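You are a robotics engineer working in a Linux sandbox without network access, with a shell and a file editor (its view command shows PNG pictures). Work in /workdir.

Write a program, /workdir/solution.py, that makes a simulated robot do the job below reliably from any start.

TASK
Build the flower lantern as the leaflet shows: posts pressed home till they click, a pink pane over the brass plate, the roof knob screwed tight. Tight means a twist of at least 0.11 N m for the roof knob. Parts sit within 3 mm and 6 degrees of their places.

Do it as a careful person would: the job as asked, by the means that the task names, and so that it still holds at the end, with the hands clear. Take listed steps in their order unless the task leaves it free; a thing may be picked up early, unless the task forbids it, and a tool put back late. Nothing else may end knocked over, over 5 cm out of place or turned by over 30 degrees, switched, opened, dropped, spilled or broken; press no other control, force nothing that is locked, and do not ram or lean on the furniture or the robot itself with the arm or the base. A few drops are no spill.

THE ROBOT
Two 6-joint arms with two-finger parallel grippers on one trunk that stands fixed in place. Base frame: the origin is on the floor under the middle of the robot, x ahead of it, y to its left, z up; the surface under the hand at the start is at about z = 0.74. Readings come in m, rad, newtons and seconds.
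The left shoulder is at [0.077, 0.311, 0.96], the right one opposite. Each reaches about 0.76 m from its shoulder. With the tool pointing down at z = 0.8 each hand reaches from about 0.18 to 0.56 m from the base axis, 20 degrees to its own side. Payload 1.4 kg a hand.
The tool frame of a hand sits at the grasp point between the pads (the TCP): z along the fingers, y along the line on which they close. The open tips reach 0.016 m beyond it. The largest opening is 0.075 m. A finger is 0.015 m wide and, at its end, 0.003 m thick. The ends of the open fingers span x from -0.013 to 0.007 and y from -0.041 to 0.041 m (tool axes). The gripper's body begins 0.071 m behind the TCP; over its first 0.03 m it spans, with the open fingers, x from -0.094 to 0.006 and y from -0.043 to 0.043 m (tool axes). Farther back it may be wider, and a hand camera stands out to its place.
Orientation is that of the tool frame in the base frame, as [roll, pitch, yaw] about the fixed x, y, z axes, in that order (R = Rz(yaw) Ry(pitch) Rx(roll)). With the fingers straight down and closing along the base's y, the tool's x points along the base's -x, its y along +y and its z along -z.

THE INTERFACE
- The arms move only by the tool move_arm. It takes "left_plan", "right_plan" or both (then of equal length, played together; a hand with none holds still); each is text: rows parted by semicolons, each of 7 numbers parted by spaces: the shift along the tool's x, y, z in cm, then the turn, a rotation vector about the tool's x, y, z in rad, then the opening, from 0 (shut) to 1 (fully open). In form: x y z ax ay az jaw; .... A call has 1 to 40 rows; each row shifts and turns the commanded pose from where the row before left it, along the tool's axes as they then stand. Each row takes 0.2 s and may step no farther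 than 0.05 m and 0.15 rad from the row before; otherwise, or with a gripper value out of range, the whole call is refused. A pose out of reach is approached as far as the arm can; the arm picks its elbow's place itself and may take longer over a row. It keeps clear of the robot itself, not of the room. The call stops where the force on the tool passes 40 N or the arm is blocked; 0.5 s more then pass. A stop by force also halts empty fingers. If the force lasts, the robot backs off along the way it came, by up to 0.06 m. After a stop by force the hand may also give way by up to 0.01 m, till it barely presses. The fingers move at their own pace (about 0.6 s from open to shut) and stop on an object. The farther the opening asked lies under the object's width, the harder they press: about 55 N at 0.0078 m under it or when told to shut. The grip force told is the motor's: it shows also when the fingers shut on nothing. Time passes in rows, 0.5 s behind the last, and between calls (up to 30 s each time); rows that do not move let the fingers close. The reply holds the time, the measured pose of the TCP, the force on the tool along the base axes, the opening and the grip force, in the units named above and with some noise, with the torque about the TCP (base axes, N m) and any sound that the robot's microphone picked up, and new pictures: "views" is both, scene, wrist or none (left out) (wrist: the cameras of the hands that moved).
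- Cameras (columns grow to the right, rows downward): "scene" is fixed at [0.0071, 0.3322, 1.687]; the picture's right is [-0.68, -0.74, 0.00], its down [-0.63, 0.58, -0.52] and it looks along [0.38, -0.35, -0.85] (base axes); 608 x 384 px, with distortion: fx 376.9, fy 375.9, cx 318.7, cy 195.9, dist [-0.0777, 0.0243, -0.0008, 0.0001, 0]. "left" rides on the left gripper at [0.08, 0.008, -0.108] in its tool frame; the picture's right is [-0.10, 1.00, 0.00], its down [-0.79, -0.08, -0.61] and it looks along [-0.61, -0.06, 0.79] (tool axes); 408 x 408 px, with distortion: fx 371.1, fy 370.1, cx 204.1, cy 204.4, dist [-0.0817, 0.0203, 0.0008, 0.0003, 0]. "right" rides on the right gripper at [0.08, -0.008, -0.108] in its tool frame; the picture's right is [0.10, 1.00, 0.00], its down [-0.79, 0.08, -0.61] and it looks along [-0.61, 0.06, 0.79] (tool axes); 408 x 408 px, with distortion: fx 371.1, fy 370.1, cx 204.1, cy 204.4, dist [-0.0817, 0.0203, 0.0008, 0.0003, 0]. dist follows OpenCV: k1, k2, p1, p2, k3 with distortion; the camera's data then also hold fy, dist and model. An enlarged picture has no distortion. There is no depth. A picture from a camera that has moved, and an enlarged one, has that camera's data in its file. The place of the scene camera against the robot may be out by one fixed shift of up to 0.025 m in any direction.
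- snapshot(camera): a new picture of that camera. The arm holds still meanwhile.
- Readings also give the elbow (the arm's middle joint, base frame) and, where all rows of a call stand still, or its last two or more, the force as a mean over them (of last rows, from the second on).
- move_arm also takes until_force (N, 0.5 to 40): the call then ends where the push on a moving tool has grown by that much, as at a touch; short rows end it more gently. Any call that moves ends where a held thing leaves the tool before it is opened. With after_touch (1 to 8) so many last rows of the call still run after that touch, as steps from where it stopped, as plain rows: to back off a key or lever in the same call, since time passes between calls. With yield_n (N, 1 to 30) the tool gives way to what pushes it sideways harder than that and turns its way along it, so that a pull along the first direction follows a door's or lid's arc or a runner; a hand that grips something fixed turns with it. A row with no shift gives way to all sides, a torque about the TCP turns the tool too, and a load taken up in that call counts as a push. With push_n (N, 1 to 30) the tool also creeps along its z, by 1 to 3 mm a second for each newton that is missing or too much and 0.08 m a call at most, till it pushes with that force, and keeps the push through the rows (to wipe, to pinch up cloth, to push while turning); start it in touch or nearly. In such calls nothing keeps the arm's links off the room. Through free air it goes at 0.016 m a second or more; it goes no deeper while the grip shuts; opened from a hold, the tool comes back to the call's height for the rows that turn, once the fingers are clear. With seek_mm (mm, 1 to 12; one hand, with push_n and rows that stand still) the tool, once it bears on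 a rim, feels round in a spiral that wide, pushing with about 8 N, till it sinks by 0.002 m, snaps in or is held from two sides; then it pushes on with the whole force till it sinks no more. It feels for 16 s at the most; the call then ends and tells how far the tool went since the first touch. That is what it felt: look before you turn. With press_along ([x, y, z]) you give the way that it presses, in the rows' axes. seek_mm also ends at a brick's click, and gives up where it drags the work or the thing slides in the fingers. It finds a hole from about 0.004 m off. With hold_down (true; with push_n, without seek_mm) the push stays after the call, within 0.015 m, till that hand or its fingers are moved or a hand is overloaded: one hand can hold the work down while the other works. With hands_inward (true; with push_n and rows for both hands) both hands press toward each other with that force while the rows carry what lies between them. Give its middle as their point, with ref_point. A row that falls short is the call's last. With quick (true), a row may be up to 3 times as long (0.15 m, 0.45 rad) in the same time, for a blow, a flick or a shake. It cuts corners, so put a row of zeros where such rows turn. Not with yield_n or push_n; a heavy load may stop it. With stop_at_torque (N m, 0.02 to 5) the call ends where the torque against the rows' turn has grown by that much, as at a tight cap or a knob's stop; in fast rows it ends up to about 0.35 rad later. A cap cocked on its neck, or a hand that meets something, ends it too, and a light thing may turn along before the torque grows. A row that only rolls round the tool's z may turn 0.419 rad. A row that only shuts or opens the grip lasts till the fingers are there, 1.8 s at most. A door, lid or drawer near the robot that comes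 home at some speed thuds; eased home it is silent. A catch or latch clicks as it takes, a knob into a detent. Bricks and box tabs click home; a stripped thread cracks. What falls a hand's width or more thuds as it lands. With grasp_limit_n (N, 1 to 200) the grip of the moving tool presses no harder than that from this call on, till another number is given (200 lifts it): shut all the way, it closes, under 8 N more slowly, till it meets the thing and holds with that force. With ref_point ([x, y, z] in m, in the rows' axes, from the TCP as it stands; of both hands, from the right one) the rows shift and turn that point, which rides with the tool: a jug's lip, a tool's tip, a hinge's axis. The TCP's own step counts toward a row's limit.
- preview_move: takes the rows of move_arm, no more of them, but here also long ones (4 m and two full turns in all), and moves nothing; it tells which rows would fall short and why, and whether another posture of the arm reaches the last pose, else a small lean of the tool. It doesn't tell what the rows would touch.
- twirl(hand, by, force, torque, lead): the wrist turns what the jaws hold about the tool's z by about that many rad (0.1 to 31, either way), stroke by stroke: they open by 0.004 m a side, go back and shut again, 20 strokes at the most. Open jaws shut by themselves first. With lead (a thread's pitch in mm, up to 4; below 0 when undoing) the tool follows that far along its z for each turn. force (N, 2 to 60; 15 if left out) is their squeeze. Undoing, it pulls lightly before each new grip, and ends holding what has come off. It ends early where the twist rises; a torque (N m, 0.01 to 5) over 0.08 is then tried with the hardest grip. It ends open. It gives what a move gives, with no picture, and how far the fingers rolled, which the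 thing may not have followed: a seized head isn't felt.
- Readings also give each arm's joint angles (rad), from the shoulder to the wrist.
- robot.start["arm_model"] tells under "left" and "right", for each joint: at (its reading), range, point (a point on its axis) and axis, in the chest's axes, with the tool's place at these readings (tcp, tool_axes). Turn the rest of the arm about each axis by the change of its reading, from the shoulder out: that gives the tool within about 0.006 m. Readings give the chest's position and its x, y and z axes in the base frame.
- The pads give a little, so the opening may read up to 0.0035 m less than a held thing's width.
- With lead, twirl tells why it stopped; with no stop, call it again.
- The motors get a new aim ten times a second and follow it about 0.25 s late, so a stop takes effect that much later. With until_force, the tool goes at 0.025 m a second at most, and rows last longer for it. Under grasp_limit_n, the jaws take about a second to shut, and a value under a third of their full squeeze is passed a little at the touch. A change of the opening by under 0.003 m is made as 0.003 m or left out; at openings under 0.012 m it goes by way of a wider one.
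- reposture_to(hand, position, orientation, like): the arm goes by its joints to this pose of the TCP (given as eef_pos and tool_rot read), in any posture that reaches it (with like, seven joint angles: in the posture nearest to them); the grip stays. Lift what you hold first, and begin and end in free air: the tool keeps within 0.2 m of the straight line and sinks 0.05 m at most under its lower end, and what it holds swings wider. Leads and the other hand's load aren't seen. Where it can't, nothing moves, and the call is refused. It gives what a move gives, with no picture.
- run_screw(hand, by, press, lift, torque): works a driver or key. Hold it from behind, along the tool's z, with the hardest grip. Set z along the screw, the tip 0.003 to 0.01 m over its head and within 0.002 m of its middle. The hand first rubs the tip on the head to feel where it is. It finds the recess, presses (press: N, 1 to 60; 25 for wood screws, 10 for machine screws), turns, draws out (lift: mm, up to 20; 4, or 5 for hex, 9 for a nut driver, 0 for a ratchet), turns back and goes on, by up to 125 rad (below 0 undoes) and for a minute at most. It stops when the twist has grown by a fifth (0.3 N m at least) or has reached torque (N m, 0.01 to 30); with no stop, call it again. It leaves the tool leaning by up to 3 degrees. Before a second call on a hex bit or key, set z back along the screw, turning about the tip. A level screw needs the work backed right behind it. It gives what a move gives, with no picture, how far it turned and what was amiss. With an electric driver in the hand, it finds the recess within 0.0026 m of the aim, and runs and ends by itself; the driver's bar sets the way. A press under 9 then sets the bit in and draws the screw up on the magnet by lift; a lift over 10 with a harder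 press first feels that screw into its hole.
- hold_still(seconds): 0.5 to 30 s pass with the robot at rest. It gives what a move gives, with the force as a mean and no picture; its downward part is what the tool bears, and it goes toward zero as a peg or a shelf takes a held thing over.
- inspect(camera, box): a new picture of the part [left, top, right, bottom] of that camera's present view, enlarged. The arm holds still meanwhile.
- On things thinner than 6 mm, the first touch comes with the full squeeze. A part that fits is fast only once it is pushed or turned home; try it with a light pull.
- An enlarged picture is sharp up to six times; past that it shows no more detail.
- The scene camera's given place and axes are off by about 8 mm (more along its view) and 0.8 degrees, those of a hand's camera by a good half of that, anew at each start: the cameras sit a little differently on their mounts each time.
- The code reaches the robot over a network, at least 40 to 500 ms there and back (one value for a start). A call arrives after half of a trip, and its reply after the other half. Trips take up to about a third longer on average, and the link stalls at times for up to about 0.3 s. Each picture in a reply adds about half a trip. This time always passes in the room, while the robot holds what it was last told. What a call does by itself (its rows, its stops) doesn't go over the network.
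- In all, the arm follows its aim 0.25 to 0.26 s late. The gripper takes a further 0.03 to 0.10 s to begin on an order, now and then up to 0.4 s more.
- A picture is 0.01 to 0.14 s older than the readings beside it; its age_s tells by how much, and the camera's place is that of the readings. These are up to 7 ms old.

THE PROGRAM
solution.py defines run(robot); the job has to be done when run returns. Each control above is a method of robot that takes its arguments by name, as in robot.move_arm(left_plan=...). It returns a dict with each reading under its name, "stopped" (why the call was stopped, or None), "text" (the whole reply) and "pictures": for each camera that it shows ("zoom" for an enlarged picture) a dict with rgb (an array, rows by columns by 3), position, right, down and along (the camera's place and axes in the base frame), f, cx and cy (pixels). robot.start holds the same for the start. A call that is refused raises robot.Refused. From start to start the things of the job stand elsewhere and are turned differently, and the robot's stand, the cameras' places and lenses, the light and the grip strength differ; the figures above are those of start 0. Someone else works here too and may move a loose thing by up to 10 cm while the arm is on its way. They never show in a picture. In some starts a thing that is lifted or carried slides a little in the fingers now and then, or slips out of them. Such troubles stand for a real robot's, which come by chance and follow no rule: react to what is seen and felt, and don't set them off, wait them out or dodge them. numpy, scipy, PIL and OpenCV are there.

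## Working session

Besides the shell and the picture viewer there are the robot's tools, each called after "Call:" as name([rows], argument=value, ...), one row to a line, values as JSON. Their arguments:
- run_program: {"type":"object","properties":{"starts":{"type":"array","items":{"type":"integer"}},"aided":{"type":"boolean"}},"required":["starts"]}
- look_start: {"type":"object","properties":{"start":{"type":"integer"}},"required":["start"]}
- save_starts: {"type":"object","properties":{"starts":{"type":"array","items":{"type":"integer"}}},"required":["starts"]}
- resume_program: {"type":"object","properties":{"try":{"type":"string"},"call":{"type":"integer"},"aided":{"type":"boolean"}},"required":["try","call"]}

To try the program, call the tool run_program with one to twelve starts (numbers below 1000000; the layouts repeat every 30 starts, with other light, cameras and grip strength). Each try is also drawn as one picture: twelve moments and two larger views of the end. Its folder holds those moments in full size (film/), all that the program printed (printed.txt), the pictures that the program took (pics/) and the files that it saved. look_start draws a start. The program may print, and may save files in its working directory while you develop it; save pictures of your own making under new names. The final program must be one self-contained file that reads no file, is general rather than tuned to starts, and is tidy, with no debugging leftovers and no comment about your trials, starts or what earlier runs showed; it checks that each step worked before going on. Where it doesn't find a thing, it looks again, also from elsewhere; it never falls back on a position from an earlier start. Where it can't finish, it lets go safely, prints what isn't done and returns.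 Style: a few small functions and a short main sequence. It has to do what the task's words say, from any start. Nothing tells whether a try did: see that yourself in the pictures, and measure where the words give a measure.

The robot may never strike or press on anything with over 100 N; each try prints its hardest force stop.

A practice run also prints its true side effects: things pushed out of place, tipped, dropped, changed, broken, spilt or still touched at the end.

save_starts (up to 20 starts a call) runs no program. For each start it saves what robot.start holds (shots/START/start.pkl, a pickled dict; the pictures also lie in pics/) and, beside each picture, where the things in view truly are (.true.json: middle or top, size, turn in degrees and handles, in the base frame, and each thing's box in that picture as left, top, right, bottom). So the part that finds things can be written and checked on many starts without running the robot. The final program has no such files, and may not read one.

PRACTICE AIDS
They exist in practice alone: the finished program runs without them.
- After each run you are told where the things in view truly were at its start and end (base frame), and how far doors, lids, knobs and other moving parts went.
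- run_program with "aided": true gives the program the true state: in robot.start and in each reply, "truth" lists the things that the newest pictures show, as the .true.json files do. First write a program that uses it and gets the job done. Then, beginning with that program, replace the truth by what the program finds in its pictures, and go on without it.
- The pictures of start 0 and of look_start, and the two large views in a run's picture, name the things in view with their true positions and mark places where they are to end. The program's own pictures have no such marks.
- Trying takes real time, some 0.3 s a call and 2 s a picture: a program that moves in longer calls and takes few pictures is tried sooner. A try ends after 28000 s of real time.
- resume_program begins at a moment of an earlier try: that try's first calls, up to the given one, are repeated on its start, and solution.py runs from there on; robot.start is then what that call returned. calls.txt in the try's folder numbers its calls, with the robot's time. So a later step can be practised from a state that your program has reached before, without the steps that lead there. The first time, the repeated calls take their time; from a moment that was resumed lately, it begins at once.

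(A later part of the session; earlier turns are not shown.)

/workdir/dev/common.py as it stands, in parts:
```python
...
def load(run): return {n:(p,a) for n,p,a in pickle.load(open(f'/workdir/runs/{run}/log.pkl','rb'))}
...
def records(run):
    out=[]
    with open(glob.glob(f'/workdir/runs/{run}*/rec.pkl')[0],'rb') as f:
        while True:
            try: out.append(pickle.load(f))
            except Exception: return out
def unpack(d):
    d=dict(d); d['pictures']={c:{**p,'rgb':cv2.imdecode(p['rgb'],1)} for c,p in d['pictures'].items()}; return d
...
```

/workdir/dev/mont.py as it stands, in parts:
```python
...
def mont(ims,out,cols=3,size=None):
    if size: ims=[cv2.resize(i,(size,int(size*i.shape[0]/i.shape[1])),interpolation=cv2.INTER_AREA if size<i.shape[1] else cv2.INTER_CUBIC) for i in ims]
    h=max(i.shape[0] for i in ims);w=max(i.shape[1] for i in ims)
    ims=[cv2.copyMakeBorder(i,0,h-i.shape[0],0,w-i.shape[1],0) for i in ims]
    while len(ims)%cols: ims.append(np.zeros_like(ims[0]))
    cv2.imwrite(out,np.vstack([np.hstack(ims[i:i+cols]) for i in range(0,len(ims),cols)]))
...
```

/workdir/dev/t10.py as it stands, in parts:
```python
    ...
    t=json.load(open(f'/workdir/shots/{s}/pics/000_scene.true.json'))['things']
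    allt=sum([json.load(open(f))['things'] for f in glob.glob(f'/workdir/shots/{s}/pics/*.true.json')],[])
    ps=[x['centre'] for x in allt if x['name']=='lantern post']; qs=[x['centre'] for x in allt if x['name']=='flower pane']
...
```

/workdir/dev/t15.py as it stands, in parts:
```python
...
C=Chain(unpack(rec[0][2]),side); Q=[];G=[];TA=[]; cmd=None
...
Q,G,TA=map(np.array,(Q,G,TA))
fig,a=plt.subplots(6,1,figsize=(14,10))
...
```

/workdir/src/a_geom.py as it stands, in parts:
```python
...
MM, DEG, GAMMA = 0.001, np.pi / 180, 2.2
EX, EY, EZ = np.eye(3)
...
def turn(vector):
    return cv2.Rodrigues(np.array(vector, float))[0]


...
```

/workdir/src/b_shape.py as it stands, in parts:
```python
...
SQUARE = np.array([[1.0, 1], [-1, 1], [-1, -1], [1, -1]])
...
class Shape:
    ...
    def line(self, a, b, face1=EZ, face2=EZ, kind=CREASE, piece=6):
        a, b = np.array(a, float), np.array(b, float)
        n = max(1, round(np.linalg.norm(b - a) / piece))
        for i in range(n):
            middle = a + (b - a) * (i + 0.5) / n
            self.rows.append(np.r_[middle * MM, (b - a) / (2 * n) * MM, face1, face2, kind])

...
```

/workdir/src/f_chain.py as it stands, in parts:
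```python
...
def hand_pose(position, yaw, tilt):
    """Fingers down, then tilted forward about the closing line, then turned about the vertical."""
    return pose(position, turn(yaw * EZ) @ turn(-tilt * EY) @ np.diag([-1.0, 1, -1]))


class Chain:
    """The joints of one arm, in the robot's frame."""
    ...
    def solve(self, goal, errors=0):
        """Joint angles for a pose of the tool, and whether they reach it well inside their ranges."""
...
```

```bash
cd /workdir; cat dev/x6.py dev/build.py dev/calls.py dev/mont.py dev/t15.py; ls runs; ls runs/015_start24 runs/014_start21 | head -80; ls start0/pics pics | head -40
```

```text
def run(robot):
    robot = Recorder(robot)
    W = World(robot); W.find_board()
    arm = W.arms[1]
    travel(W, arm, hand_pose([-.1, -.03, .15], 20 * DEG, 10 * DEG)); W.look(arm)
    travel(W, arm, hand_pose([0, 0, .12], 30 * DEG, 10 * DEG)); W.look(arm)
    T0 = arm.reading; cmd = np.zeros(3)
    def step(d, n=1, still=1, **kw):
        d = np.array(d, float); cmd[:] += d
        rows = [np.r_[d / n / 10 @ T0[:3, :3], 0, 0, 0, 1]] * n + arm.still(still)
        arm.send(rows, **kw)
        return np.round((arm.reading[:3, 3] - T0[:3, 3]) / MM - cmd, 1)
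    def show(name, out): log(name, ' '.join(','.join(f'{v:.1f}' for v in o) for o in out))
    show('still1', [step([0, 0, 0], 1, 0) for _ in range(8)])
    show('still10', [step([0, 0, 0], 10, 0) for _ in range(6)])
    for ax in range(3):
        for sg in (1, -1):
            show(f'ramp{ax}{sg}', [step(np.eye(3)[ax] * .4 * sg) for _ in range(10)])
    def cycle(up, n, shift=(0, 0, 0), **kw):
        step([shift[0], shift[1], up], 2, 0); return step([0, 0, -up], n, **kw)
    for up, n, kw in ((4, 2, dict(still=0)), (4, 10, dict(still=0)), (10, 3, dict(still=0)), (10, 20, dict(still=0)), (10, 3, dict(still=8)), (10, 3, dict(still=0, until_force=15))):
        show(f'cycle{up},{n},{kw}', [cycle(up, n, s, **kw) for s in ((0, 0), (0, 0), (1, 0), (0, 1), (-1, 0), (0, -1))])
    step([0, 0, 12], 2)
    show('down', [step([0, 0, -2], 2, 0) for _ in range(12)])
    step([0, 0, 24], 2)
    show('downU', [step([0, 0, -2], 2, 0, until_force=15) for _ in range(12)])
    step([0, 0, 24], 2)
    show('downS', [step([0, 0, -2], 8, 0) for _ in range(12)])
    for arm in W.arms[::-1]:
        arm.jaw = .04
        travel(W, arm, hand_pose([-.11, -.035, .04], 0, 0)); W.look(arm); W.look(arm)
        arm.go(moved(arm.T, -.03 * EZ), stride=.002, until_force=6); log('touch', arm.reply['stopped'], arm.T[:3, 3] / MM, arm.force); W.look(arm); log(arm.T[:3, 3] / MM, lean_of(arm.T) / DEG, arm.mount[:3, 3] / MM)
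        arm.go(moved(arm.T, .03 * EZ))
#!/usr/bin/env python3
"""build.py [extra files...]: src/*.py (+extras) -> solution.py"""
import sys,glob
open('/workdir/solution.py','w').write(''.join(open(f).read() for f in sorted(glob.glob('/workdir/src/*.py'))+['/workdir/dev/'+a for a in sys.argv[1:]]))
from common import *
rec=records(sys.argv[1]); a,b=int(sys.argv[2]),int(sys.argv[3])
for i,(n,kw,d) in enumerate(rec):
    if a<=i<=b and n not in('snapshot','inspect'):
        side=[s for s in('left','right') if s+'_plan' in kw or kw.get('hand')==s][0]; plan=kw.get(side+'_plan','')
        rows=np.array([[float(x) for x in r.split()] for r in plan.split(';')]) if plan else np.zeros((1,7))
        print(i,n[:4],side[0],len(rows),rows[:,:3].sum(0)*10,round(rows[-1,6],2),{k:v for k,v in kw.items() if 'plan' not in k and k!='press_along'} or '','->',np.array(d[side+'_eef_pos'])*1e3,np.array(d[side+'_wrist_force']),d[side+'_opening'],d['stopped'] or '', d['text'] if len(sys.argv)>4 else '')
#!/usr/bin/env python3
import sys,cv2,numpy as np,os
def mont(ims,out,cols=3,size=None):
    if size: ims=[cv2.resize(i,(size,int(size*i.shape[0]/i.shape[1])),interpolation=cv2.INTER_AREA if size<i.shape[1] else cv2.INTER_CUBIC) for i in ims]
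    h=max(i.shape[0] for i in ims);w=max(i.shape[1] for i in ims)
    ims=[cv2.copyMakeBorder(i,0,h-i.shape[0],0,w-i.shape[1],0) for i in ims]
    while len(ims)%cols: ims.append(np.zeros_like(ims[0]))
    cv2.imwrite(out,np.vstack([np.hstack(ims[i:i+cols]) for i in range(0,len(ims),cols)]))
if __name__=='__main__':
    ims=[]
    for f in sys.argv[4:]:
        i=cv2.imread(f); cv2.putText(i,os.path.basename(f)[:-4],(3,12),0,0.45,(0,255,255),1); ims.append(i)
    mont(ims,'/workdir/v/'+sys.argv[1]+'.png',int(sys.argv[2]),int(sys.argv[3]))
from common import *
import matplotlib; matplotlib.use('Agg'); import matplotlib.pyplot as plt
rec=records('015'); side='right'
C=Chain(unpack(rec[0][2]),side); Q=[];G=[];TA=[]; cmd=None
first=[i for i,(n,kw,d) in enumerate(rec) if n=='snapshot'][3]
for i,(n,kw,d) in enumerate(rec):
    if n=='move_arm' and side+'_plan' in kw:
        q=np.array(d[side+'_joint angles'])[JOINTS]
        T=pose(d[side+'_eef_pos'],Rotation.from_euler('xyz',d[side+'_tool_rot']).as_matrix())
        if i<first: cmd=T; T0=T; q0=q; continue
        if len(Q)>183: break
        for r in kw[side+'_plan'].split(';'): cmd=cmd@nudge(np.array([float(x) for x in r.split()])[:6]*[.01,.01,.01,1,1,1])
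        F,p,ax=C.forward(q0); J=np.c_[np.cross(ax,F[:3,3]-p),ax].T; R=T0[:3,:3]
        f=lambda X:np.linalg.solve(J,np.r_[R@step_of(inv(T0)@X)[:3],R@step_of(inv(T0)@X)[3:]])*1e3
        Q.append(f(cmd));G.append(f(T));TA.append(-J.T@np.r_[d[side+'_wrist_force'],d[side+'_moment']])
        if d['stopped']: print(i,d['stopped'][:60])
Q,G,TA=map(np.array,(Q,G,TA))
fig,a=plt.subplots(6,1,figsize=(14,10))
for j in range(6): a[j].plot(Q[:,j],'.-');a[j].plot(G[:,j],'.-');a[j].plot(G[:,j]-Q[:,j],'k');a[j].twinx().plot(TA[:,j],'g',lw=.5);a[j].grid()
plt.tight_layout();plt.savefig('/workdir/v/a.png',dpi=95)
print(rec[first+20][2]['text'])
002_start1
004_start19
005_start19
006_start22
007_start15
007_start22
007_start3
008_start22
009_start18
009_start28
010_start18
010_start2
010_start28
011_start0
012_start0
012_start10
013_start10
014_start21
015_start24
runs/014_start21:
calls.txt
film
film.png
log.txt
n001a_pre-pick_cup.jpg
n002a_gripped_cup.jpg
n003a_load_cup.jpg
n004a_load_cup.jpg
n004b_load_cup.jpg
n005a_load_cup.jpg
n005b_load_cup.jpg
n006a_load_cup.jpg
n006b_load_cup.jpg
n007a_load_cup.jpg
n007b_load_cup.jpg
n008a_placed_cup.jpg
n009a_pre-pick_candle.jpg
pics
printed.txt
rec.pkl
solution.py

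runs/015_start24:
calls.txt
film
film.png
log.txt
pics
printed.txt
rec.pkl
solution.py
pics:

start0/pics:
000_left.json
000_left.png
000_right.json
000_right.png
000_scene.json
000_scene.png
```

View /workdir/start0/pics/000_scene.png

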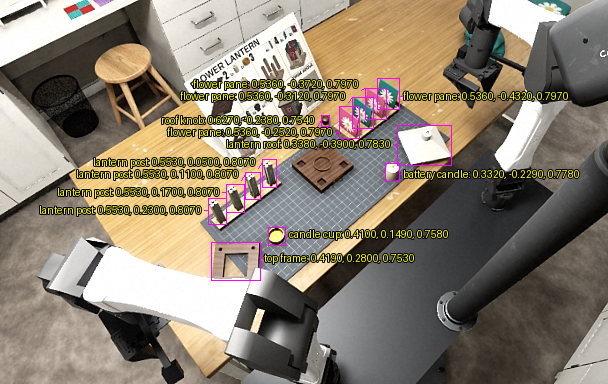

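```bash
cd /workdir/dev; cat > t16.py <<'E'
from common import *
rec=records('015'); st=unpack(rec[0][2]); C=Chain(st,'right')
print(C.range.T)
for tilt in (0,5,10,20,30):
    out=[]
    for z in (.76,.8,.85,.88,.92,.95,.98,1.0,1.03):
        ok=[r for r in np.arange(.15,.7,.005) if C.solve(hand_pose([.06+r,-.3,z],0,tilt*DEG))[1]]
        out.append(f'{z}:{ok[0]:.2f}-{ok[-1]:.3f}' if ok else f'{z}:-')
    print(tilt,' '.join(out))
import json
for s in (0,):
    t=json.load(open(glob.glob(f'/workdir/shots/{s}/pics/*scene.true.json')[0])); t=t['things'] if isinstance(t,dict) else t
    print([x['name'] for x in t])
E
python3 t16.py
cat > plot.py <<'E'
import cv2,numpy as np
def plot(panels,out,W=1400,H=160):
    ims=[]
    for curves in panels:
        im=np.full((H,W,3),255,np.uint8); lo=min(c.min() for c in curves); hi=max(c.max() for c in curves)+1e-9
        Y=lambda v:(H-8-(v-lo)/(hi-lo)*(H-16))
        cv2.line(im,(0,int(Y(0))),(W,int(Y(0))),(200,200,200))
        for c,col in zip(curves,[(255,0,0),(0,0,255),(0,0,0),(0,160,0)]):
            p=np.c_[np.linspace(30,W-5,len(c)),Y(c)].astype(np.int32); cv2.polylines(im,[p],False,col,1,cv2.LINE_AA)
            for q in p: cv2.circle(im,tuple(map(int,q)),1,col,-1)
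        cv2.putText(im,f'{hi:.1f}',(0,12),0,.4,(0,0,0)); cv2.putText(im,f'{lo:.1f}',(0,H-3),0,.4,(0,0,0)); im[-1]=0; ims.append(im)
    cv2.imwrite(out,np.vstack(ims))
E
sed -i '/matplotlib/d; /^fig,a/d; /^for j in range(6): a/d; /^plt.tight/d' t15.py; cat >> t15.py <<'E'
from plot import plot
plot([[Q[:75,j],G[:75,j],(G-Q)[:75,j]] for j in range(4)]+[[TA[:75,j]] for j in (1,2)],'/workdir/v/a.png',1100,150)
E
python3 t15.py
```

```text
[[-2.58 -1.54  0.03 -1.54  0.03 -2.06]
 [ 3.02  2.06  3.05  1.54  3.11  2.06]]
0 0.76:0.15-0.485 0.8:0.15-0.480 0.85:0.15-0.470 0.88:0.15-0.460 0.92:0.15-0.430 0.95:0.15-0.405 0.98:0.15-0.365 1.0:0.15-0.330 1.03:-
5 0.76:0.15-0.505 0.8:0.15-0.500 0.85:0.15-0.490 0.88:0.15-0.480 0.92:0.15-0.460 0.95:0.15-0.440 0.98:0.15-0.410 1.0:0.15-0.380 1.03:0.17-0.315
10 0.76:0.15-0.525 0.8:0.15-0.520 0.85:0.15-0.510 0.88:0.15-0.500 0.92:0.15-0.485 0.95:0.15-0.470 0.98:0.15-0.445 1.0:0.15-0.425 1.03:0.15-0.380
20 0.76:0.15-0.570 0.8:0.15-0.565 0.85:0.15-0.555 0.88:0.15-0.545 0.92:0.15-0.530 0.95:0.15-0.515 0.98:0.15-0.500 1.0:0.15-0.485 1.03:0.15-0.465
30 0.76:0.20-0.610 0.8:0.17-0.605 0.85:0.15-0.600 0.88:0.15-0.590 0.92:0.15-0.575 0.95:0.15-0.560 0.98:0.15-0.545 1.0:0.15-0.535 1.03:0.15-0.515
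['candle cup', 'battery candle', 'flower pane', 'flower pane', 'flower pane', 'flower pane', 'top frame', 'lantern roof', 'lantern post', 'lantern post', 'lantern post', 'lantern post', 'roof knob']
time_s: 60.3
left_eef_pos: [0.2473, 0.4228, 1.0016]
left_tool_rot: [3.123, -0.017, -3.135]
left_wrist_force: [-0.7, -0.2, 0.4]
left_moment: [-0.04, -0.03, 0.01]
left_opening: 0.075
left_finger_force: 0.1
left_joint angles: [-0.473, -0.031, 0.0, 1.773, 1.407, 1.595, -0.468]
left_elbow: [0.071, 0.305, 1.2239]
right_eef_pos: [0.4961, -0.1001, 0.8638]
right_tool_rot: [-3.115, 0.133, -2.665]
right_wrist_force: [-7.3, -4.0, -0.4]
right_moment: [-0.04, -0.03, -0.08]
right_opening: 0.075
right_finger_force: 0.0
right_joint angles: [0.442, 0.979, 0.0, 0.831, 1.199, 1.593, -0.037]
right_elbow: [0.276, -0.198, 1.107]
right joints allow a turn about the tool's z of: [2.094, -2.094]
chest position: [-0.0, -0.0002, 0.9601]
chest axes: [[1.0, 0.0, 0.0], [0.0, 1.0, 0.0], [0.0, 0.0, 1.0]]
```

View /workdir/v/a.png

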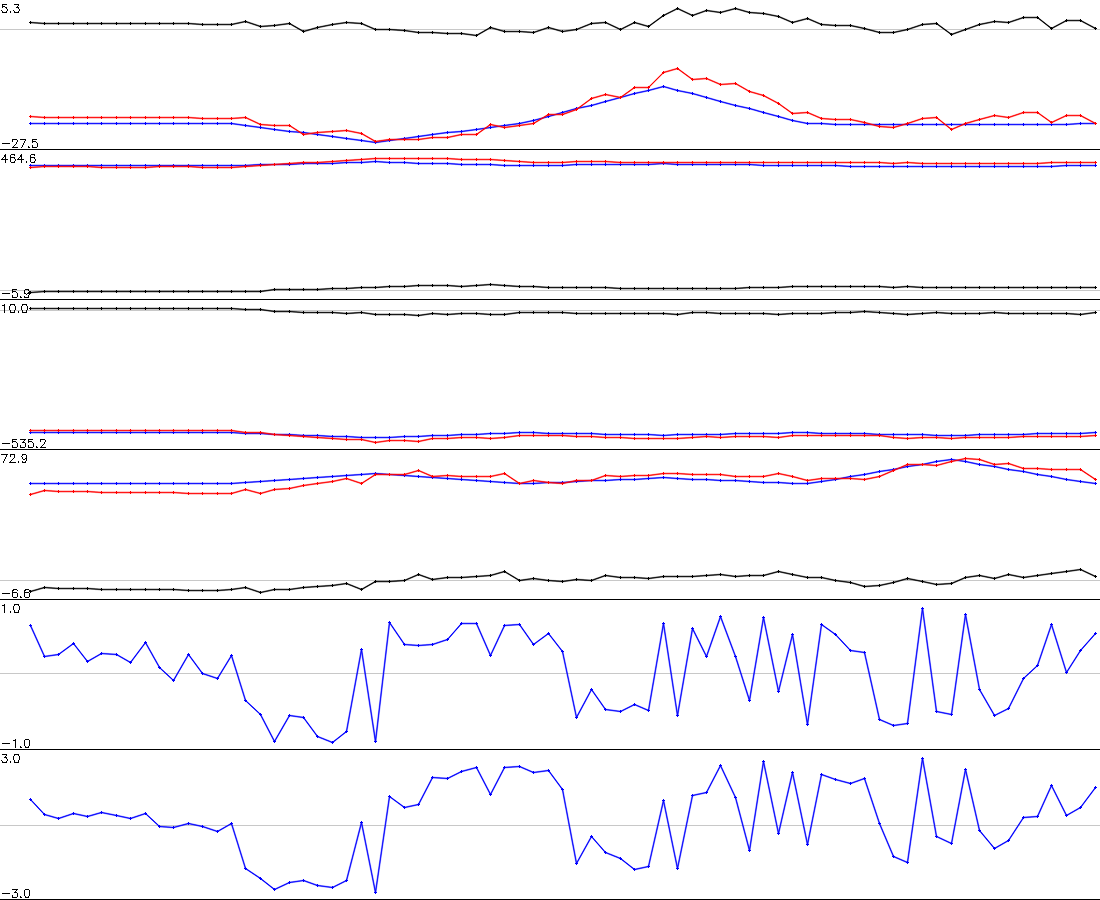

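```bash
cd /workdir/dev; ls ../v | tr '\n' ' '; cat > lay.py <<'E'
from common import *
def layout(s):
    out={}
    for f in glob.glob(f'/workdir/shots/{s}/pics/*.true.json'):
        t=json.load(open(f)); t=t['things'] if isinstance(t,dict) else t
        for x in t: out[x['name'],tuple(np.round(x['centre'],2))]=x
    return list(out.values())
if __name__=='__main__':
  ims=[]
  for s in range(30):
    L=layout(s); ps=[t['centre'] for t in L if 'post' in t['name']]; pn=[t['centre'] for t in L if 'pane' in t['name']]
    bx=ps[0][0]-.06; by=min(p[1] for p in ps)-.15 if len(ps)==4 else max(p[1] for p in pn)+.15
    im=np.full((130,260,3),255,np.uint8); P=lambda x,y:(int(130-(y-by)*280),int(125-(x-.22)*280))
    def box(x,y,a,b,yaw,c,f=1): cv2.polylines(im,[np.array([P(*(np.array([x,y])+turn(yaw*DEG*EZ)[:2,:2]@(q*[a,b]))) for q in SQUARE])],True,c,f)
    box(bx-.045,by,.15,.38,0,(180,180,180)); box(bx,by,.066,.066,0,(0,0,0),2); box(bx+.06,by+.24,.02,.112,0,(90,90,90)); box(bx+.043,by-.24,.048,.108,0,(90,90,90))
    for t in L:
        n=t['name'].split()[-1]; c=t['centre']
        if n=='roof': box(c[0],c[1],.066,.066,t['yaw'],(255,0,0),2)
        if n=='frame': box(c[0],c[1],.061,.061,t['yaw'],(0,100,160),2)
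        if n in('cup','candle','knob'): cv2.circle(im,P(*c[:2]),{'cup':6,'candle':5,'knob':4}[n],{'cup':(0,200,220),'candle':(0,160,0),'knob':(0,0,255)}[n],-1)
    for sy in(-.3,.3): cv2.circle(im,P(.06,sy),int(.34*280),(255,0,255),1)
    cv2.putText(im,f'{s}',(2,12),0,.45,(0,0,0)); im[-1]=0; im[:,-1]=0; ims.append(im)
  mont(ims,'/workdir/v/a.png',5)
E
python3 lay.py
```

```text
a.png leaf.png m.png sc.png scenes0.png scenes1.png scenes2.png scenes3.png scenes4.png 
```

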